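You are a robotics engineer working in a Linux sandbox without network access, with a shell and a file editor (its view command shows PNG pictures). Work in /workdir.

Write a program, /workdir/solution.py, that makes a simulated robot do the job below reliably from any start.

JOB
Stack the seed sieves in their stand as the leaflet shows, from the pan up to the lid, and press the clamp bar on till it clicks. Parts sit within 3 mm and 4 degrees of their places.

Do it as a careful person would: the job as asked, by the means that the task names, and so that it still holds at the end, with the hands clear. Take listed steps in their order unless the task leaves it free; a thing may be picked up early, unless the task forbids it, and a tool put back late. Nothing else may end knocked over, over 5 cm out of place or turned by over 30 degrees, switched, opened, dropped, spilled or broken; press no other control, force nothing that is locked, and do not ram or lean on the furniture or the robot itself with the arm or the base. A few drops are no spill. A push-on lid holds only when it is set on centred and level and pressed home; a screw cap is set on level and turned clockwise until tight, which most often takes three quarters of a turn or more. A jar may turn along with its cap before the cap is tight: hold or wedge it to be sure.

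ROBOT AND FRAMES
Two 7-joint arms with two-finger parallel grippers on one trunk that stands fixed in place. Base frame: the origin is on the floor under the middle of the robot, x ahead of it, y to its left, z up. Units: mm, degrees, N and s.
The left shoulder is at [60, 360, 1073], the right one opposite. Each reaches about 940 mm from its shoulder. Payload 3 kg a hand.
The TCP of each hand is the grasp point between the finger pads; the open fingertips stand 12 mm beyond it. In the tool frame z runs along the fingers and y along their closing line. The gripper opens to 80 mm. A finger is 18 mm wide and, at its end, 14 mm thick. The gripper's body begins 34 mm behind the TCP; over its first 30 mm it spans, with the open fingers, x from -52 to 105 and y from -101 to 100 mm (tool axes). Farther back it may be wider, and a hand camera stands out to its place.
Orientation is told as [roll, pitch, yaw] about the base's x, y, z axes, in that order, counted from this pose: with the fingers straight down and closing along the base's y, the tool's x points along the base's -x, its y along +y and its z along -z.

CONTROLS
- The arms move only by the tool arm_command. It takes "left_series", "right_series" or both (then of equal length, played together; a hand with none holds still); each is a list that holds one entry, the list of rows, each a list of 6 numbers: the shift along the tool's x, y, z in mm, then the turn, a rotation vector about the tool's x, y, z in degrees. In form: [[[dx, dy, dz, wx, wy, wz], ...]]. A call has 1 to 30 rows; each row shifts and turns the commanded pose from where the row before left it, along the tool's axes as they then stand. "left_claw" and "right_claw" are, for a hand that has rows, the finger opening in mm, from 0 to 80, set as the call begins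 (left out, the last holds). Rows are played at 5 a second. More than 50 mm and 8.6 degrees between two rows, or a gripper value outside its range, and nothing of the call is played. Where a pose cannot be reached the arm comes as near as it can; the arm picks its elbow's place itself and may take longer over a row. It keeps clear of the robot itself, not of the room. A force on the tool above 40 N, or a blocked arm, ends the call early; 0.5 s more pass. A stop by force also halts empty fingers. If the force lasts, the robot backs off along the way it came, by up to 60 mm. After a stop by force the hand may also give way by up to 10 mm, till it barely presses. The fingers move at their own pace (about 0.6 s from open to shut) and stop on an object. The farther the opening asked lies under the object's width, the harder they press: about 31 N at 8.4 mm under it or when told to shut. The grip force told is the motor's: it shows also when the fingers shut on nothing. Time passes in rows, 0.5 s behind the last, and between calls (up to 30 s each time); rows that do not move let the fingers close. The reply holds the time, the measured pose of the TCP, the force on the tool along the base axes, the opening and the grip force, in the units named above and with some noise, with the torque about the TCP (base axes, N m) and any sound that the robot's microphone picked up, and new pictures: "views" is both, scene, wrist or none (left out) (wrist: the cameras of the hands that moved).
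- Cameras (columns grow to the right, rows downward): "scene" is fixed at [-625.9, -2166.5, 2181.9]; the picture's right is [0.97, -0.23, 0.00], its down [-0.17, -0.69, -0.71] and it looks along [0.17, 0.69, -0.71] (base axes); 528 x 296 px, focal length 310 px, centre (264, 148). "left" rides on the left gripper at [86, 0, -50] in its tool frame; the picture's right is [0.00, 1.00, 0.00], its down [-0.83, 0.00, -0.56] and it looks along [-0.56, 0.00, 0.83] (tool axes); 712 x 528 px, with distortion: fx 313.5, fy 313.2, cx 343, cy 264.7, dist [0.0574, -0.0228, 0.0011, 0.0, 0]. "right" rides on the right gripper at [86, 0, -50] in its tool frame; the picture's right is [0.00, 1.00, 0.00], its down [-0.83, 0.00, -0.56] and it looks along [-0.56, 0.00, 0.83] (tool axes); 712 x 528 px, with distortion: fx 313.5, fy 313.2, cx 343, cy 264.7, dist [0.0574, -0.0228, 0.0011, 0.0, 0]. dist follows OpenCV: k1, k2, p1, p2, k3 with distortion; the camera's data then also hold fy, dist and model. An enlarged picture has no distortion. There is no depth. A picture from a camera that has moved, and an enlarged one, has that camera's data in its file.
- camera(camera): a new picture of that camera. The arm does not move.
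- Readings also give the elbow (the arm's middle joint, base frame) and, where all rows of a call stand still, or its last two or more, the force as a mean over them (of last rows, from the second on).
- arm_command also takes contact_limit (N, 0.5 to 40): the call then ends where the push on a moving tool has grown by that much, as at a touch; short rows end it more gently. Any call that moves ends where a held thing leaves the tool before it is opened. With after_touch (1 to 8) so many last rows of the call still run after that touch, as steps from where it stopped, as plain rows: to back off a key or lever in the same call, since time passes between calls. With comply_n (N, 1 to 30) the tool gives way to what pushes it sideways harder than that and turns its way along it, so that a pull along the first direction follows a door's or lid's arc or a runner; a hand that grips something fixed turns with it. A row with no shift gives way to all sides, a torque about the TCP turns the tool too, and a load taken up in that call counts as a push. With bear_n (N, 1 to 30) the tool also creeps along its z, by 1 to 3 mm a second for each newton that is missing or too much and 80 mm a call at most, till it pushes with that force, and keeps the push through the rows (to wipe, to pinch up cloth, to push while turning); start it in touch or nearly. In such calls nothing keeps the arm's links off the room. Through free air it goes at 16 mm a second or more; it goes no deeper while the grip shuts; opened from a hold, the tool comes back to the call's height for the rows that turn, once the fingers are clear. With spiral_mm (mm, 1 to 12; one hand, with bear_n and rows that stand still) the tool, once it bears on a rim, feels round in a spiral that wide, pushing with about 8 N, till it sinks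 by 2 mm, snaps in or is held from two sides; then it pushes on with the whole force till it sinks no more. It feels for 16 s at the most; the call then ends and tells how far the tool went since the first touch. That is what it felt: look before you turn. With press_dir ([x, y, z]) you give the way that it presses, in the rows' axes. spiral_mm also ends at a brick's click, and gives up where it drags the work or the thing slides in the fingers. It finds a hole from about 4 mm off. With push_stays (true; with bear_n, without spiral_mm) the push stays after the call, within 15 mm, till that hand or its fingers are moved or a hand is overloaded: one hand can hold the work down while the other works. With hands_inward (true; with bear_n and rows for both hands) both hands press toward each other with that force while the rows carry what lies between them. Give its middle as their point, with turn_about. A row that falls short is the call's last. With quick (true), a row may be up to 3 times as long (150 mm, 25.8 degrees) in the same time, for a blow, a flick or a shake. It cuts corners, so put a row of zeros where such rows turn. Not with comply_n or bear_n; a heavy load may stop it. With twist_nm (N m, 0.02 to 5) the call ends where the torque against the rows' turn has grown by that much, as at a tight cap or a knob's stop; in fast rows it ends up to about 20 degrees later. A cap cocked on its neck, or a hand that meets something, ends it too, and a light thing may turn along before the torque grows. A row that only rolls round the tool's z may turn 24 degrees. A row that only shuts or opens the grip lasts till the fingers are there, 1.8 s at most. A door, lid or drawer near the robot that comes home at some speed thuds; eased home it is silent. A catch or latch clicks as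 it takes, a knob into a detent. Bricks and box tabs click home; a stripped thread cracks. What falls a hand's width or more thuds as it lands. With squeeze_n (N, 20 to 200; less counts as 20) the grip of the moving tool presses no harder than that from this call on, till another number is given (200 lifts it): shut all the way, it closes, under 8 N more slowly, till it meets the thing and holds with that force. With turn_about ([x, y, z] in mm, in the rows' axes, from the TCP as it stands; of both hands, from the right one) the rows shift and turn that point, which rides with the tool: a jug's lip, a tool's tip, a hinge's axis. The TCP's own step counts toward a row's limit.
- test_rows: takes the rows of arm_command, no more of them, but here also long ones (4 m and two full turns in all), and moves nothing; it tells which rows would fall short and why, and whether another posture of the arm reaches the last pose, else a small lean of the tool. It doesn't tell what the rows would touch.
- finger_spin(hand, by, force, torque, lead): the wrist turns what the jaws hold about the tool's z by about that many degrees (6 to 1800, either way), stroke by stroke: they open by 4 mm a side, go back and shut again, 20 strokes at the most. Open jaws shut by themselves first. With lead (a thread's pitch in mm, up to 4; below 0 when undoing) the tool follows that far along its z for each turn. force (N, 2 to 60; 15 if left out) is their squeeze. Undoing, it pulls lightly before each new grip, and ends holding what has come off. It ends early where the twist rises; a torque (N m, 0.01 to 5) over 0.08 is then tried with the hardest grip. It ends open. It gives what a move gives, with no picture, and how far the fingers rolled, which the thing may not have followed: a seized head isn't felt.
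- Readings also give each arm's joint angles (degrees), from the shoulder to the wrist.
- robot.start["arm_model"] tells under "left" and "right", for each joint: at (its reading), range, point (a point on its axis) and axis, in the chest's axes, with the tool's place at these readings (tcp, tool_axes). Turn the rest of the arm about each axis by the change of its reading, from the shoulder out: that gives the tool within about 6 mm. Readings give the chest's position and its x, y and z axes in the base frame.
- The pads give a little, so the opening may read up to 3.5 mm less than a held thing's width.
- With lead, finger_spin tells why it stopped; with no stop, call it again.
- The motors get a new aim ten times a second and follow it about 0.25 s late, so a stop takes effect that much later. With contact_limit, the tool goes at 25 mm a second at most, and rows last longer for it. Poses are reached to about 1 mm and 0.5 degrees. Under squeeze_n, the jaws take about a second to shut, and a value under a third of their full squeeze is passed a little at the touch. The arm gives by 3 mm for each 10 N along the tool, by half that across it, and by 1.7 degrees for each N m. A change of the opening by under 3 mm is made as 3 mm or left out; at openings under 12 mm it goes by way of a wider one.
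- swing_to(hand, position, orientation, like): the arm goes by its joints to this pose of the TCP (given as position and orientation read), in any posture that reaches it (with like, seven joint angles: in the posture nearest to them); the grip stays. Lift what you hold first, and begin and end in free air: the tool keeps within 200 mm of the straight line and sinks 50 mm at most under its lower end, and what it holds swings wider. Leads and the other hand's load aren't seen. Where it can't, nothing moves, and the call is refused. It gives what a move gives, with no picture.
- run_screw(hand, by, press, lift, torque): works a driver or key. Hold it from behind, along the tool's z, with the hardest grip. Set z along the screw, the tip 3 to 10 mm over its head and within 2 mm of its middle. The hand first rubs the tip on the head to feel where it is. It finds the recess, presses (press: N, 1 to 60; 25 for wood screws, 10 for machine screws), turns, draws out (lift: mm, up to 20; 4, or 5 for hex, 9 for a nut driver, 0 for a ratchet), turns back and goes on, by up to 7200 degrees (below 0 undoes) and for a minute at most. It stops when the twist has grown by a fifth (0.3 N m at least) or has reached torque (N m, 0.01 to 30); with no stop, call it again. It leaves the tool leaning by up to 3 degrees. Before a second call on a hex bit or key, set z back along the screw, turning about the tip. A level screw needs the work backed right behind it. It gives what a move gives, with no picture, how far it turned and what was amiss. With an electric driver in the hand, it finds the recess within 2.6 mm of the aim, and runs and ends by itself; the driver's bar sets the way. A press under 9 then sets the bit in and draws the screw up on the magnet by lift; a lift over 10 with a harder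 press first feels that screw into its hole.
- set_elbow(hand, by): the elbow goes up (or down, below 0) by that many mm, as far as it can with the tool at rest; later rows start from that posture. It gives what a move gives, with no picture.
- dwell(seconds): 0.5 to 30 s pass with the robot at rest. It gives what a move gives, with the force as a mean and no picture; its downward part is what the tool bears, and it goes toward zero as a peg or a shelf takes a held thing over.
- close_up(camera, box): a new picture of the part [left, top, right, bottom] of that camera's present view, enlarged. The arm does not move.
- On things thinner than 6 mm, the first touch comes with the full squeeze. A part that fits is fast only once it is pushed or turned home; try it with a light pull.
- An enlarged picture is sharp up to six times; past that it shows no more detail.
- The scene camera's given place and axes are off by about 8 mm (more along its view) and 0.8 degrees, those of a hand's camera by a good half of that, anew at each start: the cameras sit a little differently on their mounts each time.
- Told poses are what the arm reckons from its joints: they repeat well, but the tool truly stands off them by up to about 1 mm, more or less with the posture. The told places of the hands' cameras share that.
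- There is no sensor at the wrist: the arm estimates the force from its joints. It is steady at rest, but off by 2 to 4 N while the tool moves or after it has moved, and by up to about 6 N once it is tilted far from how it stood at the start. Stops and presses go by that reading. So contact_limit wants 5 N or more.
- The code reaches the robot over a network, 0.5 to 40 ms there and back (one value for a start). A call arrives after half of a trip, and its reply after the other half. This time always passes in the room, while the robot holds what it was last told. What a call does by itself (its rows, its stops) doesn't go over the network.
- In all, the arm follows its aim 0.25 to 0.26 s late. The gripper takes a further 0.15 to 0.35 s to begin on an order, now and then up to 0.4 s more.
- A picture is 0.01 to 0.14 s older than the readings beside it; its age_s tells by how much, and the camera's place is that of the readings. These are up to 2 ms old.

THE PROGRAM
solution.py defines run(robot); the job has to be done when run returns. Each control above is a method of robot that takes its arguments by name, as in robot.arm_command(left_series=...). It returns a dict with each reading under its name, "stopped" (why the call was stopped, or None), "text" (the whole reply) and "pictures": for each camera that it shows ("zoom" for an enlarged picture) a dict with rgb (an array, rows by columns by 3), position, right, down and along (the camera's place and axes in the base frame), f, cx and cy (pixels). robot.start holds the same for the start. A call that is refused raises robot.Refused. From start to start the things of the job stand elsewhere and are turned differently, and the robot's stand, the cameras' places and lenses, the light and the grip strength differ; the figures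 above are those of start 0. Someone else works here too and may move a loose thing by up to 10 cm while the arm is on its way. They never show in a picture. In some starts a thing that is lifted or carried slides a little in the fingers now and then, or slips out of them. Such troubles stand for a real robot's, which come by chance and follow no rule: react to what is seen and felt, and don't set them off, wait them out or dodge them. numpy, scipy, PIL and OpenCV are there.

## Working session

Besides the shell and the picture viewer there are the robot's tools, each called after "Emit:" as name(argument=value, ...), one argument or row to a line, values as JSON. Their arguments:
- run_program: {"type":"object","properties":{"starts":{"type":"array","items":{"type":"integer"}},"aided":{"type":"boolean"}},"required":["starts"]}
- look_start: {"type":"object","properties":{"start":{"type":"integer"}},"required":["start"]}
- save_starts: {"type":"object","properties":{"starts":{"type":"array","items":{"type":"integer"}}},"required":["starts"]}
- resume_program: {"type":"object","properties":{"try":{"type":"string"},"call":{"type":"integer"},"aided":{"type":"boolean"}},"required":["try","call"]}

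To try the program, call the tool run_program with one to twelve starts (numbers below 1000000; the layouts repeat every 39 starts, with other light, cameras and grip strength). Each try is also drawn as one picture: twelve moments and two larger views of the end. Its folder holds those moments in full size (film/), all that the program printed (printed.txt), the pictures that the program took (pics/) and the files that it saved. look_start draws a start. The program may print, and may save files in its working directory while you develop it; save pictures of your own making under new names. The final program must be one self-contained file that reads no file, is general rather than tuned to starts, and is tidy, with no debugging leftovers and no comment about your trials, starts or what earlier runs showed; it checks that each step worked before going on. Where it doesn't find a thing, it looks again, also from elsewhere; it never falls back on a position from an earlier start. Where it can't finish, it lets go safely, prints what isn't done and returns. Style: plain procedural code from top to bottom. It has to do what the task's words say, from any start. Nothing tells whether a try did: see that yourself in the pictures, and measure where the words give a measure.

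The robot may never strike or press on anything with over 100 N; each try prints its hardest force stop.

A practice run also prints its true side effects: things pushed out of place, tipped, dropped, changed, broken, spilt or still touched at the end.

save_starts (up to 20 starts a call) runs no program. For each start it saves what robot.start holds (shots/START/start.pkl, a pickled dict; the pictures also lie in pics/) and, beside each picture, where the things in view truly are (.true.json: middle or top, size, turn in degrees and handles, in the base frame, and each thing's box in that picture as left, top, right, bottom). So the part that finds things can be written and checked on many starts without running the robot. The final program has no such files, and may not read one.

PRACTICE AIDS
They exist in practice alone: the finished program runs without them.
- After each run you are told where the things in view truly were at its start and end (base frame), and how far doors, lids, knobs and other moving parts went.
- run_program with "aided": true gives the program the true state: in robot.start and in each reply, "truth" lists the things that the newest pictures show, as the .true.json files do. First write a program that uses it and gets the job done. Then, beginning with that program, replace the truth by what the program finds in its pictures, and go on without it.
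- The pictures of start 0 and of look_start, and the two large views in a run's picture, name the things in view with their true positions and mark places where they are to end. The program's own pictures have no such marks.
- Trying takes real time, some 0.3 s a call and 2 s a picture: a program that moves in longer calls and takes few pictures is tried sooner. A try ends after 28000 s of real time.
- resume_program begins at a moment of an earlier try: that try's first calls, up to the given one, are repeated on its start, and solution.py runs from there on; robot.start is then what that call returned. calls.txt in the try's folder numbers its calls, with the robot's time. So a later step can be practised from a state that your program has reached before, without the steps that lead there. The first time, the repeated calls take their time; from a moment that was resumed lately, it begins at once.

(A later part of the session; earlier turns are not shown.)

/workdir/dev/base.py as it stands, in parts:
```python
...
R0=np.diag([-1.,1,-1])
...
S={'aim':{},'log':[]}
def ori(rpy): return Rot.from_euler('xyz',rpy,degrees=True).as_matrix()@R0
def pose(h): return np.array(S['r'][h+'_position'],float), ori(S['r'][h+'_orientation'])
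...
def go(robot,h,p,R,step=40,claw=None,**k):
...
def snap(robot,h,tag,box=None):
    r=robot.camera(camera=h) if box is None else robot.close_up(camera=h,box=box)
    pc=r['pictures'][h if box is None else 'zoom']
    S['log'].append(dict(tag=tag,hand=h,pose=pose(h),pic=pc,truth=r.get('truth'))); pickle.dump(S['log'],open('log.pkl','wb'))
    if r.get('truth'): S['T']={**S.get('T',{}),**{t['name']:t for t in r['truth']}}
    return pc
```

View /workdir/view/m.png

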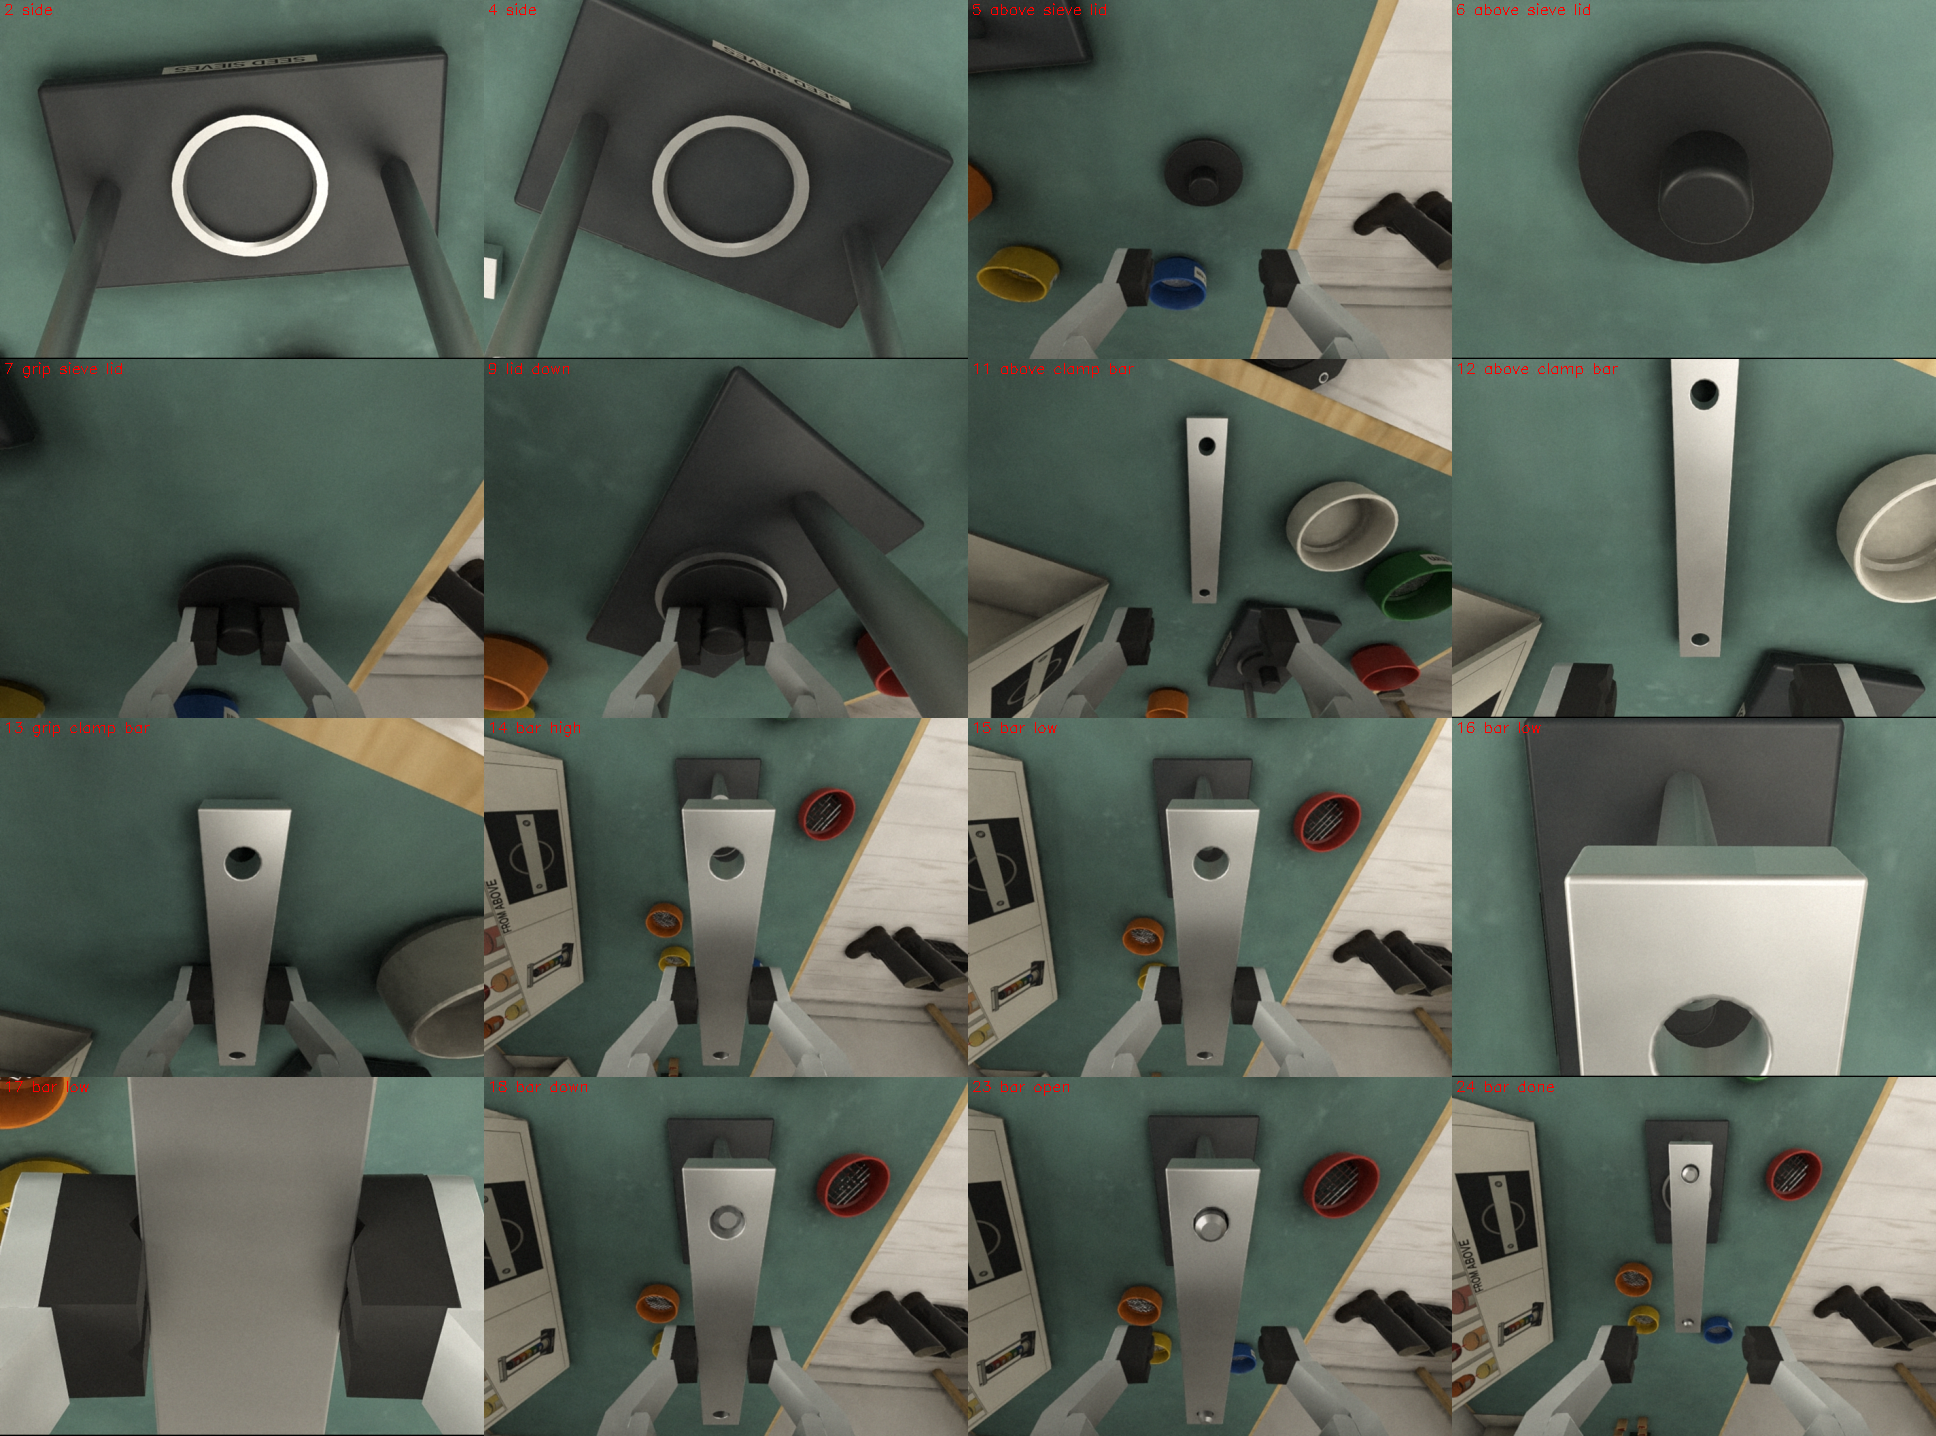

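```bash
cd /workdir; cat dev/base.py > solution.py; cat >> solution.py <<'E'
def yp(yaw,pitch): return (Rot.from_euler('z',yaw,degrees=True)*Rot.from_euler('y',pitch,degrees=True)).as_matrix()@R0
def run(robot):
    S['r']=robot.start
    for h in ('left','right'):
        S['log'].append(dict(tag='start',hand=h,pose=pose(h),pic=robot.start['pictures'][h],truth=robot.start['truth']))
    for h,s in (('left',1),('right',-1)):
        go(robot,h,pose(h)[0]*[1,1,0]+[0,0,1130],ori([0,0,0]),step=50)
    go(robot,'right',[330,-400,1150],yp(0,0),step=50)
    for h,s in (('left',1),('right',-1)):
        for p,yaw,pitch in (([420,100*s,1130],-10*s,22),([600,170*s,1100],-100*s,12),([740,80*s,1090],-190*s,22)):
            go(robot,h,p,yp(yaw,pitch),step=50); print(S['r'][h+'_joint angles']); snap(robot,h,'survey')
        if h=='left': go(robot,h,[330,400*s,1150],yp(-90*s,0),step=50)
E
```

```text
(no output)
```

Emit:
run_program(
  starts=[39,42,47,52,62,64,73,75,77,49,60,71],
  aided=true,
)

```text
start 39: the program ran to its end; ended at 23 s after 16 calls; force stops 0; side effects: none; picture: runs/009_start39/film.png
truly, at the start (base frame, mm): sieve stand middle [797.0, -87.0, 832.0], turned -12.0 degrees; seed pan middle [725.0, -237.0, 753.0], turned -8.0 degrees; blue sieve middle [614.0, 112.0, 753.0], turned -47.0 degrees; green sieve middle [727.0, 34.0, 753.0], turned -103.0 degrees; yellow sieve middle [642.0, 202.0, 753.0], turned -9.0 degrees; orange sieve middle [633.0, 7.0, 753.0], turned 81.0 degrees; red sieve middle [630.0, -142.0, 753.0], turned 138.0 degrees; sieve lid middle [678.0, -348.0, 753.0], turned 83.0 degrees; clamp bar middle [844.0, -258.0, 746.0], turned 99.0 degrees
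truly, at the end (base frame, mm): sieve stand middle [797.0, -87.0, 832.0], turned -12.0 degrees; seed pan middle [725.0, -237.0, 753.0], turned -8.0 degrees; blue sieve middle [614.0, 112.0, 753.0], turned -47.0 degrees; green sieve middle [727.0, 34.0, 753.0], turned -103.0 degrees; yellow sieve middle [642.0, 202.0, 753.0], turned -9.0 degrees; orange sieve middle [633.0, 7.0, 753.0], turned 81.0 degrees; red sieve middle [630.0, -142.0, 753.0], turned 138.0 degrees; sieve lid middle [678.0, -348.0, 753.0], turned 83.0 degrees; clamp bar middle [844.0, -258.0, 746.0], turned 99.0 degrees; leaflet middle [1031.0, -46.0, 873.0], turned -88.0 degrees
go [ 670.8  175.4 1130. ] err [-0.4 -0.3 -0.4] 0.28  F [-0.6, -1.4, -1.4] w 80.1 0.0 t 1.1 
go [ 488.9 -211.3 1130. ] err [-0.1 -0.1  0.6] 0.1  F [0.1, 0.8, -0.5] w 80.1 0.1 t 1.8 
go [ 330. -400. 1150.] err [-0.8  0.1 -0.2] 0.44  F [-0.5, 1.9, 0.6] w 80.1 0.0 t 3.3 
go [ 420.  100. 1130.] err [ 0.4 -0.4  0. ] 0.54  F [0.0, 0.1, -1.3] w 80.1 0.2 t 5.0 
[18.4, -7.5, 13.2, 115.7, 9.0, 92.0, 19.7]
go [ 600.  170. 1100.] err [-0.5 -0.7  0.8] 0.57  F [-0.3, 2.1, 0.5] w 80.1 0.1 t 8.0 
[13.9, 4.7, 9.6, 108.1, -13.6, 70.6, -72.0]
go [ 740.   80. 1090.] err [ 0.7 -0.7  0.2] 0.14  F [-0.1, -0.7, -0.1] w 80.1 0.0 t 10.9 
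[6.9, 23.2, 19.2, 92.2, -17.5, 45.2, -156.9]
go [ 330.  400. 1150.] err [-0.3 -0.6 -0.5] 0.42  F [0.9, 0.0, -1.0] w 80.1 0.0 t 14.0 
go [ 420. -100. 1130.] err [-0.1 -0.8  0.9] 0.21  F [-0.6, 0.9, -1.0] w 80.1 0.0 t 16.7 
[14.6, -7.6, 16.3, 115.7, 9.9, 92.4, 19.0]
go [ 600. -170. 1100.] err [-0.4  0.3 -0.1] 0.14  F [-1.2, -0.4, 0.5] w 80.1 0.0 t 20.3 
[10.7, 4.5, 12.7, 108.5, -13.4, 70.2, -71.8]
go [ 740.  -80. 1090.] err [-0.1  0.8  0.6] 0.2  F [0.2, -0.1, 0.4] w 80.1 0.0 t 23.4 
[4.5, 23.5, 22.0, 92.1, -19.0, 45.8, -156.1]

start 42: the program ran to its end; ended at 24 s after 16 calls; force stops 0; side effects: none; picture: runs/009_start42/film.png
truly, at the start (base frame, mm): sieve stand middle [306.0, -7.0, 832.0], turned -87.0 degrees; seed pan middle [562.0, -119.0, 753.0], turned -1.0 degrees; blue sieve middle [704.0, 137.0, 753.0], turned 90.0 degrees; green sieve middle [347.0, 137.0, 753.0], turned -60.0 degrees; yellow sieve middle [857.0, 55.0, 753.0], turned 75.0 degrees; orange sieve middle [668.0, -82.0, 753.0], turned 84.0 degrees; red sieve middle [452.0, -7.0, 753.0], turned 129.0 degrees; sieve lid middle [584.0, 102.0, 753.0], turned 104.0 degrees; clamp bar middle [423.0, -148.0, 746.0], turned 19.0 degrees; leaflet middle [526.0, -322.0, 873.0], turned 175.0 degrees
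truly, at the end (base frame, mm): sieve stand middle [306.0, -7.0, 832.0], turned -87.0 degrees; seed pan middle [562.0, -119.0, 753.0], turned -1.0 degrees; blue sieve middle [704.0, 137.0, 753.0], turned 90.0 degrees; green sieve middle [347.0, 137.0, 753.0], turned -60.0 degrees; yellow sieve middle [857.0, 55.0, 753.0], turned 75.0 degrees; orange sieve middle [668.0, -82.0, 753.0], turned 84.0 degrees; red sieve middle [452.0, -7.0, 753.0], turned 129.0 degrees; sieve lid middle [584.0, 102.0, 753.0], turned 104.0 degrees; clamp bar middle [423.0, -148.0, 746.0], turned 19.0 degrees; leaflet middle [526.0, -322.0, 873.0], turned 175.0 degrees
go [ 605.6  330.  1130. ] err [-0.2  0.  -0.5] 0.1  F [0.4, -0.7, -0.3] w 79.9 0.0 t 0.9 
go [ 564.3 -284.5 1130. ] err [-0.7 -0.2 -0.1] 0.0  F [0.4, -1.4, -1.2] w 79.9 0.0 t 1.9 
go [ 330. -400. 1150.] err [ 0.5  0.2 -0.7] 0.32  F [-1.2, -1.0, 0.8] w 79.9 0.2 t 3.6 
go [ 420.  100. 1130.] err [-0.7  0.4 -0.2] 0.5  F [0.2, -1.7, 0.2] w 79.9 0.1 t 5.3 
[17.7, -7.6, 13.8, 115.9, 9.0, 92.0, 19.7]
go [ 600.  170. 1100.] err [ 0.2 -0.2  0.2] 0.3  F [-0.2, -1.6, 1.4] w 79.9 0.2 t 8.2 
[13.3, 4.7, 10.0, 108.2, -13.3, 70.4, -72.2]
go [ 740.   80. 1090.] err [-0.4 -0.6  0. ] 0.54  F [-0.3, -2.1, -0.5] w 79.9 0.0 t 11.2 
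[6.4, 23.0, 19.7, 92.5, -17.6, 45.1, -157.1]
go [ 330.  400. 1150.] err [-0.1 -0.3 -1.2] 0.45  F [0.9, -1.1, -0.1] w 79.9 0.0 t 14.3 
go [ 420. -100. 1130.] err [-0.2 -1.6  0.5] 0.0  F [2.6, -2.2, -1.6] w 79.9 0.1 t 17.0 
[12.9, -7.8, 17.9, 115.9, 9.9, 92.3, 18.8]
go [ 600. -170. 1100.] err [-0.7 -0.2 -1. ] 0.2  F [0.7, -1.7, -0.2] w 79.9 0.0 t 20.8 
[9.1, 4.6, 14.3, 108.6, -13.7, 70.1, -71.6]
go [ 740.  -80. 1090.] err [-0.2  0.   0.5] 0.27  F [-2.2, 0.7, 1.7] w 79.9 0.1 t 23.8 
[3.3, 23.5, 23.4, 92.4, -19.9, 45.4, -155.5]

start 47: the program ran to its end; ended at 24 s after 16 calls; force stops 0; side effects: none; picture: runs/009_start47/film.png
truly, at the start (base frame, mm): sieve stand middle [588.0, -59.0, 832.0], turned -174.0 degrees; blue sieve middle [531.0, 73.0, 753.0], turned -49.0 degrees; green sieve middle [343.0, 85.0, 753.0], turned -11.0 degrees; yellow sieve middle [888.0, -175.0, 753.0], turned 124.0 degrees; orange sieve middle [730.0, 2.0, 753.0], turned -98.0 degrees; red sieve middle [744.0, -118.0, 753.0], turned 60.0 degrees; sieve lid middle [790.0, 84.0, 753.0], turned 95.0 degrees; clamp bar middle [477.0, -178.0, 746.0], turned 26.0 degrees; leaflet middle [566.0, -350.0, 873.0], turned -179.0 degrees
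truly, at the end (base frame, mm): sieve stand middle [588.0, -59.0, 832.0], turned -174.0 degrees; seed pan middle [400.0, -62.0, 753.0], turned 64.0 degrees; blue sieve middle [531.0, 73.0, 753.0], turned -49.0 degrees; green sieve middle [343.0, 85.0, 753.0], turned -11.0 degrees; yellow sieve middle [888.0, -175.0, 753.0], turned 124.0 degrees; orange sieve middle [730.0, 2.0, 753.0], turned -98.0 degrees; red sieve middle [744.0, -118.0, 753.0], turned 60.0 degrees; sieve lid middle [790.0, 84.0, 753.0], turned 95.0 degrees; clamp bar middle [477.0, -178.0, 746.0], turned 26.0 degrees; leaflet middle [566.0, -350.0, 873.0], turned -179.0 degrees
go [ 620.4  162.2 1130. ] err [0.  0.2 0.1] 0.1  F [-0.1, 0.6, -0.7] w 80.0 0.1 t 0.9 
go [ 554.3 -341.6 1130. ] err [ 0.  -0.4  0.7] 0.0  F [-0.4, -0.4, -0.3] w 80.0 0.1 t 1.9 
go [ 330. -400. 1150.] err [-0.4 -0.3 -0.2] 0.3  F [-1.6, -1.2, -0.8] w 80.0 0.0 t 3.4 
go [ 420.  100. 1130.] err [-0.7  0.2  0. ] 0.32  F [0.3, 1.0, 0.7] w 80.0 0.1 t 4.9 
[17.8, -7.7, 13.6, 116.0, 9.3, 91.9, 19.6]
go [ 600.  170. 1100.] err [0.7 0.  0.1] 0.51  F [-2.1, 0.6, 1.2] w 80.0 0.1 t 7.9 
[13.4, 4.8, 9.9, 108.0, -13.3, 70.6, -72.4]
go [ 740.   80. 1090.] err [-0.3 -0.6  0.2] 0.3  F [-1.1, 1.0, 2.5] w 80.0 0.0 t 10.9 
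[6.6, 23.2, 19.5, 92.1, -17.5, 45.6, -157.1]
go [ 330.  400. 1150.] err [-0.2 -0.1 -0.6] 0.45  F [0.4, 0.5, 1.7] w 80.0 0.1 t 14.1 
go [ 420. -100. 1130.] err [-1.  -1.1  0.2] 0.21  F [-0.7, -2.5, 1.1] w 80.0 0.0 t 16.7 
[11.0, -8.0, 19.9, 116.0, 10.1, 92.2, 18.9]
go [ 600. -170. 1100.] err [-0.2 -0.1  0.5] 0.41  F [1.2, -0.6, -1.4] w 80.0 0.1 t 20.5 
[7.5, 4.8, 16.0, 108.1, -14.1, 70.7, -71.2]
go [ 740.  -80. 1090.] err [-0.9  0.5  0.6] 0.3  F [-2.1, -0.8, -0.1] w 80.0 0.0 t 23.5 
[1.9, 23.7, 25.0, 92.4, -20.7, 45.8, -155.1]

start 52: the program ran to its end; ended at 23 s after 16 calls; force stops 0; side effects: none; picture: runs/009_start52/film.png
truly, at the start (base frame, mm): sieve stand middle [694.0, -176.0, 832.0], turned -1.0 degrees; seed pan middle [296.0, -140.0, 753.0], turned 106.0 degrees; blue sieve middle [798.0, 81.0, 753.0], turned -99.0 degrees; green sieve middle [709.0, 71.0, 753.0], turned -149.0 degrees; yellow sieve middle [754.0, -33.0, 753.0], turned 156.0 degrees; orange sieve middle [556.0, -6.0, 753.0], turned -145.0 degrees; red sieve middle [871.0, -28.0, 753.0], turned -120.0 degrees; clamp bar middle [424.0, -142.0, 746.0], turned 76.0 degrees; leaflet middle [536.0, -366.0, 873.0], turned -179.0 degrees
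truly, at the end (base frame, mm): sieve stand middle [694.0, -176.0, 832.0], turned -1.0 degrees; seed pan middle [296.0, -140.0, 753.0], turned 106.0 degrees; blue sieve middle [798.0, 81.0, 753.0], turned -99.0 degrees; green sieve middle [709.0, 71.0, 753.0], turned -149.0 degrees; yellow sieve middle [754.0, -33.0, 753.0], turned 156.0 degrees; orange sieve middle [556.0, -6.0, 753.0], turned -145.0 degrees; red sieve middle [871.0, -28.0, 753.0], turned -120.0 degrees; sieve lid middle [348.0, 54.0, 753.0], turned 67.0 degrees; clamp bar middle [424.0, -142.0, 746.0], turned 76.0 degrees; leaflet middle [536.0, -366.0, 873.0], turned -179.0 degrees
go [ 566.9  154.  1130. ] err [-0.1 -0.1  0.2] 0.1  F [0.6, -0.8, -1.4] w 80.1 0.1 t 1.1 
go [ 507.9 -248.8 1130. ] err [-0.2  0.   0. ] 0.0  F [-1.2, 0.8, 0.3] w 80.1 0.1 t 1.9 
go [ 330. -400. 1150.] err [ 0.3  0.6 -1.2] 0.28  F [-0.1, 0.2, -0.1] w 80.1 0.1 t 3.4 
go [ 420.  100. 1130.] err [ 0.3  0.1 -0.5] 0.28  F [0.5, -1.3, -0.8] w 80.1 0.1 t 4.7 
[22.6, -7.3, 9.1, 115.8, 8.7, 91.9, 20.0]
go [ 600.  170. 1100.] err [0.5 0.7 0.2] 0.31  F [-1.2, -2.7, 0.6] w 80.1 0.0 t 7.7 
[17.6, 4.7, 5.5, 108.2, -12.8, 70.4, -72.7]
go [ 740.   80. 1090.] err [-0.4 -0.1  0.9] 0.32  F [-1.1, -1.0, -0.3] w 80.1 0.0 t 10.6 
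[9.8, 22.6, 15.6, 92.5, -15.3, 44.9, -158.3]
go [ 330.  400. 1150.] err [ 0.6 -0.1 -0.6] 0.25  F [0.7, -2.5, 0.1] w 80.1 0.0 t 13.8 
go [ 420. -100. 1130.] err [-0.5 -0.4 -0.3] 0.26  F [-1.7, 0.1, -0.2] w 80.1 0.1 t 16.5 
[12.7, -7.9, 18.3, 116.0, 10.0, 92.1, 19.0]
go [ 600. -170. 1100.] err [0.1 0.1 0.3] 0.22  F [-0.8, -1.1, 0.2] w 80.1 0.1 t 20.3 
[9.0, 4.9, 14.5, 108.0, -13.8, 70.8, -71.6]
go [ 740.  -80. 1090.] err [-0.1 -0.2  0. ] 0.14  F [-1.2, -0.8, -0.6] w 80.1 0.1 t 23.2 
[3.0, 23.7, 23.7, 92.1, -19.8, 45.9, -155.5]

start 62: the program ran to its end; ended at 24 s after 16 calls; force stops 0; side effects: none; picture: runs/009_start62/film.png
truly, at the start (base frame, mm): sieve stand middle [433.0, -93.0, 832.0], turned -179.0 degrees; seed pan middle [291.0, 111.0, 753.0], turned 27.0 degrees; blue sieve middle [614.0, -3.0, 753.0], turned -40.0 degrees; green sieve middle [395.0, 60.0, 753.0], turned -52.0 degrees; yellow sieve middle [839.0, -101.0, 753.0], turned 15.0 degrees; orange sieve middle [738.0, 37.0, 753.0], turned -86.0 degrees; red sieve middle [570.0, 100.0, 753.0], turned 84.0 degrees; sieve lid middle [653.0, -111.0, 753.0], turned -159.0 degrees; clamp bar middle [482.0, 120.0, 746.0], turned -88.0 degrees; leaflet middle [667.0, -310.0, 873.0], turned -171.0 degrees
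truly, at the end (base frame, mm): sieve stand middle [433.0, -93.0, 832.0], turned -179.0 degrees; seed pan middle [291.0, 111.0, 753.0], turned 27.0 degrees; blue sieve middle [614.0, -3.0, 753.0], turned -40.0 degrees; green sieve middle [395.0, 60.0, 753.0], turned -52.0 degrees; yellow sieve middle [839.0, -101.0, 753.0], turned 15.0 degrees; orange sieve middle [738.0, 37.0, 753.0], turned -86.0 degrees; red sieve middle [570.0, 100.0, 753.0], turned 84.0 degrees; sieve lid middle [653.0, -111.0, 753.0], turned -159.0 degrees; clamp bar middle [482.0, 120.0, 746.0], turned -88.0 degrees; leaflet middle [667.0, -310.0, 873.0], turned -171.0 degrees
go [ 625.8  196.7 1130. ] err [-0.7 -0.4 -0.1] 0.14  F [0.7, -0.4, 0.8] w 80.0 0.1 t 1.1 
go [ 446.9 -255.2 1130. ] err [-0.7 -0.2  0.4] 0.1  F [0.7, -0.8, 0.0] w 80.0 0.0 t 2.4 
go [ 330. -400. 1150.] err [ 0.1 -0.1  0.2] 0.3  F [1.2, 0.1, -0.1] w 80.0 0.0 t 3.7 
go [ 420.  100. 1130.] err [ 0.2  0.1 -0.6] 0.17  F [-0.7, -1.6, 0.2] w 80.0 0.1 t 5.2 
[18.4, -7.4, 13.0, 115.7, 9.2, 92.1, 19.5]
go [ 600.  170. 1100.] err [-0.2 -0.4  0. ] 0.22  F [-0.8, -0.5, 0.5] w 80.0 0.1 t 8.2 
[13.9, 4.7, 9.4, 108.3, -13.3, 70.5, -72.1]
go [ 740.   80. 1090.] err [ 0.4 -0.1 -0.5] 0.32  F [0.5, 0.1, 1.2] w 80.0 0.2 t 11.2 
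[7.0, 23.1, 19.0, 92.2, -17.2, 45.4, -157.3]
go [ 330.  400. 1150.] err [ 0.1  0.  -1.1] 0.41  F [-0.3, 0.5, 0.2] w 80.0 0.1 t 14.3 
go [ 420. -100. 1130.] err [ 0.  -1.4  0.3] 0.19  F [1.4, 0.4, -0.2] w 80.0 0.1 t 17.0 
[15.8, -7.7, 15.2, 115.9, 9.6, 92.2, 19.0]
go [ 600. -170. 1100.] err [-0.2  0.  -0.2] 0.29  F [0.1, 0.0, -0.4] w 80.0 0.1 t 20.7 
[11.9, 4.6, 11.5, 108.4, -13.6, 70.3, -71.5]
go [ 740.  -80. 1090.] err [0.2 0.8 0.9] 0.19  F [0.7, 0.0, -0.2] w 80.0 0.1 t 23.7 
[5.5, 23.3, 20.9, 92.1, -18.4, 45.6, -156.4]

start 64: the program ran to its end; ended at 22 s after 16 calls; force stops 0; side effects: none; picture: runs/009_start64/film.png
truly, at the start (base frame, mm): sieve stand middle [773.0, -94.0, 832.0], turned 173.0 degrees; seed pan middle [668.0, 45.0, 753.0], turned 149.0 degrees; blue sieve middle [465.0, 88.0, 753.0], turned 14.0 degrees; green sieve middle [258.0, 23.0, 753.0], turned -76.0 degrees; yellow sieve middle [771.0, 85.0, 753.0], turned 126.0 degrees; orange sieve middle [557.0, 33.0, 753.0], turned 83.0 degrees; red sieve middle [679.0, 146.0, 753.0], turned -96.0 degrees; sieve lid middle [360.0, 49.0, 753.0], turned 118.0 degrees; clamp bar middle [516.0, -105.0, 746.0], turned -161.0 degrees; leaflet middle [627.0, -281.0, 873.0], turned 177.0 degrees
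truly, at the end (base frame, mm): sieve stand middle [773.0, -94.0, 832.0], turned 173.0 degrees; seed pan middle [668.0, 45.0, 753.0], turned 149.0 degrees; blue sieve middle [465.0, 88.0, 753.0], turned 14.0 degrees; green sieve middle [258.0, 23.0, 753.0], turned -76.0 degrees; yellow sieve middle [771.0, 85.0, 753.0], turned 126.0 degrees; orange sieve middle [557.0, 33.0, 753.0], turned 83.0 degrees; red sieve middle [679.0, 146.0, 753.0], turned -96.0 degrees; sieve lid middle [360.0, 49.0, 753.0], turned 118.0 degrees; clamp bar middle [516.0, -105.0, 746.0], turned -161.0 degrees; leaflet middle [627.0, -281.0, 873.0], turned 177.0 degrees
go [ 485.5  247.7 1130. ] err [-0.4  0.2 -0.1] 0.0  F [0.4, -0.4, -0.5] w 79.9 0.0 t 1.3 
go [ 431.1 -222.4 1130. ] err [0.6 0.3 0.1] 0.17  F [1.5, -2.2, -0.2] w 79.9 0.1 t 2.4 
go [ 330. -400. 1150.] err [-0.3  0.6 -0.1] 0.1  F [0.8, -0.2, 0.0] w 79.9 0.1 t 3.9 
go [ 420.  100. 1130.] err [-0.1  0.6  0.3] 0.21  F [0.8, -0.3, -0.2] w 79.9 0.1 t 5.2 
[14.8, -7.5, 16.3, 115.6, 9.6, 92.5, 19.3]
go [ 600.  170. 1100.] err [ 0.6  0.6 -0.1] 0.42  F [-0.2, -1.0, 0.5] w 79.9 0.0 t 8.2 
[10.6, 4.8, 12.7, 108.1, -13.4, 70.5, -72.4]
go [ 740.   80. 1090.] err [ 0.3  0.1 -0.4] 0.3  F [-1.4, -0.5, 1.5] w 79.9 0.1 t 11.1 
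[4.5, 23.6, 22.0, 91.9, -18.8, 46.1, -156.1]
go [ 330.  400. 1150.] err [ 0.3  0.8 -1. ] 0.22  F [0.7, -0.6, -0.4] w 79.9 0.0 t 14.3 
go [ 420. -100. 1130.] err [-0.3  0.5  0.3] 0.28  F [-0.8, -2.3, 0.0] w 79.9 0.1 t 16.2 
[19.3, -7.2, 12.3, 115.5, 9.1, 92.3, 19.9]
go [ 600. -170. 1100.] err [-0.1  0.6  0.2] 0.36  F [0.3, -2.0, -0.7] w 79.9 0.0 t 19.1 
[14.7, 4.7, 8.6, 108.1, -13.4, 70.5, -72.0]
go [ 740.  -80. 1090.] err [-0.2 -0.4  0.7] 0.29  F [0.7, -2.1, -1.7] w 79.9 0.0 t 22.2 
[7.8, 22.9, 18.1, 92.3, -17.1, 45.4, -157.1]

start 73: the program ran to its end; ended at 25 s after 16 calls; force stops 0; side effects: none; picture: runs/009_start73/film.png
truly, at the start (base frame, mm): sieve stand middle [572.0, -69.0, 832.0], turned -93.0 degrees; seed pan middle [378.0, 12.0, 753.0], turned -32.0 degrees; blue sieve middle [698.0, -101.0, 753.0], turned -75.0 degrees; green sieve middle [460.0, 115.0, 753.0], turned 24.0 degrees; yellow sieve middle [898.0, -63.0, 753.0], turned -64.0 degrees; orange sieve middle [719.0, 10.0, 753.0], turned -177.0 degrees; red sieve middle [701.0, 103.0, 753.0], turned -70.0 degrees; sieve lid middle [585.0, 124.0, 753.0], turned -33.0 degrees; clamp bar middle [401.0, -137.0, 746.0], turned -170.0 degrees; leaflet middle [612.0, -322.0, 873.0], turned 178.0 degrees
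truly, at the end (base frame, mm): sieve stand middle [572.0, -69.0, 832.0], turned -93.0 degrees; seed pan middle [378.0, 12.0, 753.0], turned -32.0 degrees; blue sieve middle [698.0, -101.0, 753.0], turned -75.0 degrees; green sieve middle [460.0, 115.0, 753.0], turned 24.0 degrees; yellow sieve middle [898.0, -63.0, 753.0], turned -64.0 degrees; orange sieve middle [719.0, 10.0, 753.0], turned -177.0 degrees; red sieve middle [701.0, 103.0, 753.0], turned -70.0 degrees; sieve lid middle [585.0, 124.0, 753.0], turned -33.0 degrees; clamp bar middle [401.0, -137.0, 746.0], turned -170.0 degrees; leaflet middle [612.0, -322.0, 873.0], turned 178.0 degrees
go [ 512.8  139.8 1130. ] err [ 0.   0.6 -0.4] 0.0  F [0.9, -0.1, -2.1] w 79.9 0.1 t 0.9 
go [ 534.9 -237.4 1130. ] err [ 0.5  1.  -1.3] 0.0  F [0.1, -0.1, 1.0] w 79.9 0.0 t 2.8 
go [ 330. -400. 1150.] err [0.8 0.3 0.8] 0.0  F [0.9, 0.2, 0.4] w 79.9 0.0 t 5.3 
go [ 420.  100. 1130.] err [-0.2  0.  -0.1] 0.41  F [1.2, 0.1, -1.7] w 79.9 0.1 t 6.7 
[24.5, -7.5, 7.2, 116.0, 8.7, 91.8, 20.4]
go [ 600.  170. 1100.] err [-0.2  0.3  0.6] 0.36  F [-0.8, 0.6, 0.1] w 79.9 0.0 t 9.8 
[19.5, 4.6, 3.6, 108.2, -12.9, 70.5, -72.5]
go [ 740.   80. 1090.] err [0.4 0.3 0.2] 0.3  F [0.1, 0.2, -1.2] w 79.9 0.1 t 12.9 
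[11.2, 22.5, 13.8, 92.4, -14.0, 44.8, -158.9]
go [ 330.  400. 1150.] err [-0.6  0.6 -0.2] 0.28  F [0.9, -0.7, -1.9] w 79.9 0.1 t 16.2 
go [ 420. -100. 1130.] err [1.1 1.  0.1] 0.22  F [-0.6, 1.0, 1.3] w 79.9 0.1 t 18.3 
[14.9, -7.5, 16.2, 115.7, 9.7, 92.0, 19.3]
go [ 600. -170. 1100.] err [-0.2  0.8 -0.2] 0.23  F [0.5, 0.0, 1.3] w 79.9 0.1 t 22.1 
[10.7, 4.7, 12.6, 108.4, -13.4, 70.2, -71.7]
go [ 740.  -80. 1090.] err [0.6 0.7 0. ] 0.14  F [-0.6, -2.1, 0.5] w 79.9 0.1 t 25.1 
[4.6, 23.5, 21.9, 92.1, -19.1, 45.6, -155.9]

start 75: the program ran to its end; ended at 24 s after 16 calls; force stops 0; side effects: none; picture: runs/009_start75/film.png
truly, at the start (base frame, mm): sieve stand middle [646.0, -14.0, 832.0], turned -164.0 degrees; seed pan middle [570.0, -192.0, 753.0], turned -92.0 degrees; blue sieve middle [806.0, 56.0, 753.0], turned -65.0 degrees; green sieve middle [436.0, -58.0, 753.0], turned -119.0 degrees; yellow sieve middle [705.0, 134.0, 753.0], turned -146.0 degrees; orange sieve middle [767.0, 260.0, 753.0], turned -66.0 degrees; red sieve middle [642.0, 210.0, 753.0], turned -52.0 degrees; sieve lid middle [552.0, 88.0, 753.0], turned -172.0 degrees; clamp bar middle [673.0, -200.0, 746.0], turned 39.0 degrees; leaflet middle [920.0, -163.0, 873.0], turned -130.0 degrees
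truly, at the end (base frame, mm): sieve stand middle [646.0, -14.0, 832.0], turned -164.0 degrees; seed pan middle [570.0, -192.0, 753.0], turned -92.0 degrees; blue sieve middle [806.0, 56.0, 753.0], turned -65.0 degrees; green sieve middle [436.0, -58.0, 753.0], turned -119.0 degrees; yellow sieve middle [705.0, 134.0, 753.0], turned -146.0 degrees; orange sieve middle [767.0, 260.0, 753.0], turned -66.0 degrees; red sieve middle [642.0, 210.0, 753.0], turned -52.0 degrees; sieve lid middle [552.0, 88.0, 753.0], turned -172.0 degrees; clamp bar middle [673.0, -200.0, 746.0], turned 39.0 degrees; leaflet middle [920.0, -163.0, 873.0], turned -130.0 degrees
go [ 567.3  227.8 1130. ] err [-0.7 -0.2  0.5] 0.1  F [-0.5, -0.5, -1.4] w 80.0 0.0 t 1.1 
go [ 637.6 -215.3 1130. ] err [ 0.4 -0.2  0.2] 0.1  F [-0.4, 1.0, -1.1] w 80.0 0.1 t 2.2 
go [ 330. -400. 1150.] err [-0.9  0.4  0.3] 0.17  F [0.2, 0.7, -1.4] w 80.0 0.0 t 4.5 
go [ 420.  100. 1130.] err [0.  0.5 0. ] 0.32  F [-1.9, 4.3, -0.1] w 80.0 0.1 t 5.8 
[17.3, -7.6, 14.0, 115.9, 9.3, 92.0, 19.5]
go [ 600.  170. 1100.] err [0.5 0.5 0.4] 0.3  F [-0.4, -0.3, 0.7] w 80.0 0.1 t 8.7 
[12.8, 4.7, 10.4, 108.2, -13.3, 70.4, -72.2]
go [ 740.   80. 1090.] err [ 0.4 -0.1 -0.5] 0.22  F [0.7, 0.6, -0.2] w 80.0 0.1 t 11.7 
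[6.1, 23.3, 20.0, 92.2, -17.6, 45.4, -156.8]
go [ 330.  400. 1150.] err [-0.1  0.1 -0.8] 0.46  F [1.0, 1.1, -0.6] w 80.0 0.2 t 14.8 
go [ 420. -100. 1130.] err [-0.4 -1.4 -0.1] 0.22  F [-0.5, 0.6, -0.3] w 80.0 0.0 t 17.4 
[14.2, -7.7, 16.7, 115.9, 9.9, 92.3, 18.9]
go [ 600. -170. 1100.] err [-0.6  0.4  0.5] 0.22  F [0.9, -1.4, 0.2] w 80.0 0.0 t 21.1 
[10.4, 4.6, 13.0, 108.3, -13.4, 70.6, -71.6]
go [ 740.  -80. 1090.] err [ 0.  -0.3 -0.1] 0.32  F [-1.6, -1.0, -1.2] w 80.0 0.1 t 24.0 
[4.4, 23.5, 22.1, 92.1, -19.1, 45.9, -155.7]

start 77: the program ran to its end; ended at 22 s after 16 calls; force stops 0; side effects: none; picture: runs/009_start77/film.png
truly, at the start (base frame, mm): sieve stand middle [749.0, -90.0, 832.0], turned -100.0 degrees; seed pan middle [625.0, -253.0, 753.0], turned 97.0 degrees; blue sieve middle [676.0, 88.0, 753.0], turned -133.0 degrees; green sieve middle [636.0, -353.0, 753.0], turned 136.0 degrees; yellow sieve middle [749.0, 226.0, 753.0], turned 51.0 degrees; orange sieve middle [871.0, -32.0, 753.0], turned -70.0 degrees; red sieve middle [588.0, -78.0, 753.0], turned 3.0 degrees; sieve lid middle [896.0, -234.0, 753.0], turned -101.0 degrees; clamp bar middle [762.0, -312.0, 746.0], turned -57.0 degrees
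truly, at the end (base frame, mm): sieve stand middle [749.0, -90.0, 832.0], turned -100.0 degrees; seed pan middle [625.0, -253.0, 753.0], turned 97.0 degrees; blue sieve middle [676.0, 88.0, 753.0], turned -133.0 degrees; green sieve middle [636.0, -353.0, 753.0], turned 136.0 degrees; yellow sieve middle [749.0, 226.0, 753.0], turned 51.0 degrees; orange sieve middle [871.0, -32.0, 753.0], turned -70.0 degrees; red sieve middle [588.0, -78.0, 753.0], turned 3.0 degrees; sieve lid middle [896.0, -234.0, 753.0], turned -101.0 degrees; clamp bar middle [762.0, -312.0, 746.0], turned -57.0 degrees; leaflet middle [1062.0, -28.0, 873.0], turned -85.0 degrees
go [ 532.4  131.8 1130. ] err [ 0.  -0.5  0. ] 0.1  F [0.2, 0.0, 0.3] w 80.0 0.1 t 0.9 
go [ 567.7 -350.8 1130. ] err [-0.2 -0.2  0.5] 0.0  F [-0.7, -1.2, -0.9] w 80.0 0.0 t 1.9 
go [ 330. -400. 1150.] err [-0.4  0.3 -0.3] 0.41  F [-0.6, -0.2, -0.2] w 80.0 0.0 t 3.4 
go [ 420.  100. 1130.] err [0.1 0.1 0.2] 0.28  F [-0.5, -0.4, -0.2] w 80.0 0.1 t 4.7 
[23.5, -7.4, 8.1, 115.9, 8.9, 91.9, 20.2]
go [ 600.  170. 1100.] err [ 0.  -0.3  0.5] 0.5  F [-0.7, -1.2, 1.2] w 80.0 0.0 t 7.6 
[18.5, 4.7, 4.6, 108.1, -12.8, 70.5, -72.8]
go [ 740.   80. 1090.] err [ 0.  -0.6  0.5] 0.31  F [-1.8, -1.2, 0.1] w 80.0 0.0 t 10.6 
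[10.7, 22.7, 14.7, 92.1, -15.1, 45.4, -158.2]
go [ 330.  400. 1150.] err [ 0.5  0.1 -1.3] 0.5  F [-0.1, -0.9, 0.8] w 80.0 0.1 t 13.7 
go [ 420. -100. 1130.] err [-1.   0.2  0.6] 0.22  F [-0.4, -1.2, 1.0] w 80.0 0.0 t 15.7 
[10.6, -7.6, 20.4, 115.5, 10.0, 92.6, 19.0]
go [ 600. -170. 1100.] err [0.2 0.1 0.8] 0.31  F [-1.9, 0.8, -0.1] w 80.0 0.2 t 18.6 
[6.9, 4.9, 16.6, 108.1, -13.9, 70.7, -71.8]
go [ 740.  -80. 1090.] err [-0.2  0.3  0.6] 0.46  F [-2.6, -0.3, -0.6] w 80.0 0.0 t 21.6 
[1.7, 24.0, 25.5, 92.0, -21.4, 46.1, -154.9]

start 49: the program ran to its end; ended at 25 s after 16 calls; force stops 0; side effects: none; picture: runs/009_start49/film.png
truly, at the start (base frame, mm): sieve stand middle [621.0, 10.0, 832.0], turned -175.0 degrees; seed pan middle [699.0, -100.0, 753.0], turned 7.0 degrees; blue sieve middle [830.0, -24.0, 753.0], turned -57.0 degrees; green sieve middle [480.0, 39.0, 753.0], turned -66.0 degrees; yellow sieve middle [810.0, -126.0, 753.0], turned -3.0 degrees; orange sieve middle [886.0, 82.0, 753.0], turned -109.0 degrees; red sieve middle [766.0, 89.0, 753.0], turned -140.0 degrees; sieve lid middle [415.0, 141.0, 753.0], turned -25.0 degrees; clamp bar middle [455.0, -78.0, 746.0], turned 174.0 degrees; leaflet middle [615.0, -313.0, 873.0], turned -179.0 degrees
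truly, at the end (base frame, mm): sieve stand middle [621.0, 10.0, 832.0], turned -175.0 degrees; seed pan middle [699.0, -100.0, 753.0], turned 7.0 degrees; blue sieve middle [830.0, -24.0, 753.0], turned -57.0 degrees; green sieve middle [480.0, 39.0, 753.0], turned -66.0 degrees; yellow sieve middle [810.0, -126.0, 753.0], turned -3.0 degrees; orange sieve middle [886.0, 82.0, 753.0], turned -109.0 degrees; red sieve middle [766.0, 89.0, 753.0], turned -140.0 degrees; sieve lid middle [415.0, 141.0, 753.0], turned -25.0 degrees; clamp bar middle [455.0, -78.0, 746.0], turned 174.0 degrees; leaflet middle [615.0, -313.0, 873.0], turned -179.0 degrees
go [ 572.8  242.8 1130. ] err [0.  0.4 0. ] 0.1  F [-0.7, 0.1, 0.9] w 80.0 0.1 t 1.2 
go [ 580.1 -217.8 1130. ] err [-0.5  0.2  0.1] 0.14  F [-0.5, 0.4, 0.7] w 80.0 0.0 t 2.1 
go [ 330. -400. 1150.] err [0.3 1.1 0.1] 0.36  F [0.8, 2.5, -0.5] w 80.0 0.0 t 4.0 
go [ 420.  100. 1130.] err [-0.5  0.6 -0.2] 0.42  F [0.1, 1.1, -0.3] w 80.0 0.1 t 5.6 
[17.0, -7.8, 14.3, 116.1, 9.4, 91.8, 19.5]
go [ 600.  170. 1100.] err [0.2 0.2 0. ] 0.3  F [-1.2, -0.7, -0.6] w 80.0 0.0 t 8.7 
[12.6, 4.7, 10.7, 108.3, -13.4, 70.4, -72.1]
go [ 740.   80. 1090.] err [ 0.  -0.4  0.3] 0.27  F [-2.4, 0.9, 1.3] w 80.0 0.0 t 11.7 
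[6.0, 23.1, 20.1, 92.4, -18.1, 45.2, -156.5]
go [ 330.  400. 1150.] err [ 0.   0.3 -0.9] 0.59  F [-2.0, -0.1, 0.2] w 80.0 0.1 t 14.9 
go [ 420. -100. 1130.] err [-0.2 -1.   0.6] 0.2  F [0.2, 0.4, 3.1] w 80.0 0.0 t 17.6 
[14.0, -7.7, 16.9, 115.8, 10.0, 92.3, 19.0]
go [ 600. -170. 1100.] err [-0.3  0.6  0.2] 0.32  F [-0.7, -0.9, 1.5] w 80.0 0.0 t 21.3 
[10.2, 4.8, 13.3, 108.2, -13.8, 70.6, -71.4]
go [ 740.  -80. 1090.] err [0.  0.8 0.3] 0.19  F [-1.2, -0.2, 1.6] w 80.0 0.1 t 24.5 
[4.0, 23.6, 22.6, 92.0, -19.2, 45.8, -155.9]

start 60: the program ran to its end; ended at 24 s after 16 calls; force stops 0; side effects: none; picture: runs/009_start60/film.png
truly, at the start (base frame, mm): sieve stand middle [576.0, -19.0, 832.0], turned -133.0 degrees; seed pan middle [382.0, 105.0, 753.0], turned -171.0 degrees; blue sieve middle [758.0, -107.0, 753.0], turned -166.0 degrees; green sieve middle [372.0, -41.0, 753.0], turned 13.0 degrees; yellow sieve middle [819.0, 81.0, 753.0], turned -126.0 degrees; orange sieve middle [646.0, 132.0, 753.0], turned 62.0 degrees; red sieve middle [876.0, -42.0, 753.0], turned -123.0 degrees; sieve lid middle [496.0, 151.0, 753.0], turned 43.0 degrees; clamp bar middle [455.0, -4.0, 746.0], turned -87.0 degrees; leaflet middle [537.0, -338.0, 873.0], turned 170.0 degrees
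truly, at the end (base frame, mm): sieve stand middle [576.0, -19.0, 832.0], turned -133.0 degrees; seed pan middle [382.0, 105.0, 753.0], turned -171.0 degrees; blue sieve middle [758.0, -107.0, 753.0], turned -166.0 degrees; green sieve middle [372.0, -41.0, 753.0], turned 13.0 degrees; yellow sieve middle [819.0, 81.0, 753.0], turned -126.0 degrees; orange sieve middle [646.0, 132.0, 753.0], turned 62.0 degrees; red sieve middle [876.0, -42.0, 753.0], turned -123.0 degrees; sieve lid middle [496.0, 151.0, 753.0], turned 43.0 degrees; clamp bar middle [455.0, -4.0, 746.0], turned -87.0 degrees; leaflet middle [537.0, -338.0, 873.0], turned 170.0 degrees
go [ 509.   153.5 1130. ] err [-0.1 -0.2  0.4] 0.1  F [1.2, -0.3, -0.4] w 80.1 0.1 t 0.9 
go [ 591.3 -217.4 1130. ] err [ 0.  -0.1  0.2] 0.1  F [2.5, -1.1, -0.1] w 80.1 0.2 t 2.0 
go [ 330. -400. 1150.] err [ 0.3  0.7 -0.3] 0.28  F [1.5, -0.9, -0.3] w 80.1 0.0 t 3.9 
go [ 420.  100. 1130.] err [ 0.  -0.1  0.8] 0.41  F [0.7, -0.7, 1.3] w 80.1 0.0 t 5.2 
[23.3, -7.6, 8.4, 115.9, 8.8, 91.8, 20.0]
go [ 600.  170. 1100.] err [0.5 0.  0.5] 0.39  F [0.9, -1.2, 0.0] w 80.1 0.0 t 8.2 
[18.2, 4.8, 4.9, 107.9, -12.9, 70.7, -72.5]
go [ 740.   80. 1090.] err [0.6 0.1 0.1] 0.25  F [-0.1, 0.8, -1.4] w 80.1 0.1 t 11.2 
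[10.4, 22.7, 14.9, 92.2, -14.8, 45.2, -158.1]
go [ 330.  400. 1150.] err [-0.1 -0.1 -1.3] 0.41  F [1.4, -1.2, 0.0] w 80.1 0.0 t 14.3 
go [ 420. -100. 1130.] err [ 0.6 -0.6  0.4] 0.25  F [2.4, -0.8, 0.7] w 80.1 0.1 t 16.9 
[15.0, -7.5, 16.1, 115.7, 9.5, 92.2, 19.4]
go [ 600. -170. 1100.] err [0.4 0.1 0.7] 0.1  F [-1.5, 0.6, 1.1] w 80.1 0.1 t 20.6 
[10.9, 4.8, 12.5, 108.1, -13.6, 70.6, -71.7]
go [ 740.  -80. 1090.] err [0.9 0.1 0.6] 0.25  F [-1.7, -1.0, 1.5] w 80.1 0.0 t 23.5 
[4.5, 23.5, 21.9, 92.1, -18.7, 45.6, -156.3]

start 71: the program ran to its end; ended at 24 s after 16 calls; force stops 0; side effects: none; picture: runs/009_start71/film.png
truly, at the start (base frame, mm): sieve stand middle [520.0, 22.0, 832.0], turned 87.0 degrees; seed pan middle [638.0, 42.0, 753.0], turned -174.0 degrees; blue sieve middle [636.0, -48.0, 753.0], turned 40.0 degrees; green sieve middle [296.0, -117.0, 753.0], turned 97.0 degrees; yellow sieve middle [745.0, -143.0, 753.0], turned -78.0 degrees; orange sieve middle [485.0, -150.0, 753.0], turned 82.0 degrees; red sieve middle [772.0, 55.0, 753.0], turned -120.0 degrees; sieve lid middle [540.0, 168.0, 753.0], turned -140.0 degrees; clamp bar middle [414.0, 19.0, 746.0], turned 110.0 degrees; leaflet middle [517.0, -322.0, 873.0], turned -174.0 degrees
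truly, at the end (base frame, mm): sieve stand middle [520.0, 22.0, 832.0], turned 87.0 degrees; seed pan middle [638.0, 42.0, 753.0], turned -174.0 degrees; blue sieve middle [636.0, -48.0, 753.0], turned 40.0 degrees; green sieve middle [296.0, -117.0, 753.0], turned 97.0 degrees; yellow sieve middle [745.0, -143.0, 753.0], turned -78.0 degrees; orange sieve middle [485.0, -150.0, 753.0], turned 82.0 degrees; red sieve middle [772.0, 55.0, 753.0], turned -120.0 degrees; sieve lid middle [540.0, 168.0, 753.0], turned -140.0 degrees; clamp bar middle [414.0, 19.0, 746.0], turned 110.0 degrees; leaflet middle [517.0, -322.0, 873.0], turned -174.0 degrees
go [ 533.   158.3 1130. ] err [-0.3 -0.1  0.1] 0.1  F [0.4, -1.0, -1.5] w 80.0 0.1 t 0.9 
go [ 597.8 -243.2 1130. ] err [-0.7  0.1  0.3] 0.22  F [0.3, 0.4, 0.3] w 80.0 0.1 t 2.0 
go [ 330. -400. 1150.] err [-0.8 -0.5 -0.1] 0.45  F [0.2, 0.5, 0.7] w 80.0 0.0 t 3.9 
go [ 420.  100. 1130.] err [-0.3  0.   0.6] 0.44  F [0.7, -1.4, 1.2] w 80.0 0.1 t 5.2 
[22.9, -7.5, 8.7, 115.9, 8.8, 91.8, 20.2]
go [ 600.  170. 1100.] err [ 0.4 -0.8  0.2] 0.31  F [-0.7, -1.8, -0.6] w 80.0 0.0 t 8.2 
[18.0, 4.6, 5.2, 108.3, -13.1, 70.3, -72.3]
go [ 740.   80. 1090.] err [ 0.4 -0.3  0. ] 0.1  F [-0.3, -1.7, -1.2] w 80.0 0.0 t 11.2 
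[10.1, 22.7, 15.2, 92.4, -15.0, 44.9, -158.2]
go [ 330.  400. 1150.] err [ 0.2 -0.8 -0.8] 0.3  F [1.9, 0.2, -1.2] w 80.0 0.0 t 14.3 
go [ 420. -100. 1130.] err [-0.5 -0.6  1.4] 0.2  F [-1.0, 1.0, -0.7] w 80.0 0.1 t 17.0 
[13.5, -7.8, 17.5, 115.7, 9.9, 92.4, 19.2]
go [ 600. -170. 1100.] err [-0.8 -0.2  0.1] 0.22  F [0.3, -0.8, -0.6] w 80.0 0.0 t 20.7 
[9.7, 4.6, 13.7, 108.3, -13.8, 70.6, -71.4]
go [ 740.  -80. 1090.] err [-1.1  0.3  1.4] 0.31  F [-1.0, -0.8, 0.9] w 80.0 0.0 t 23.6 
[3.8, 23.4, 22.9, 92.3, -19.6, 45.8, -155.8]
```

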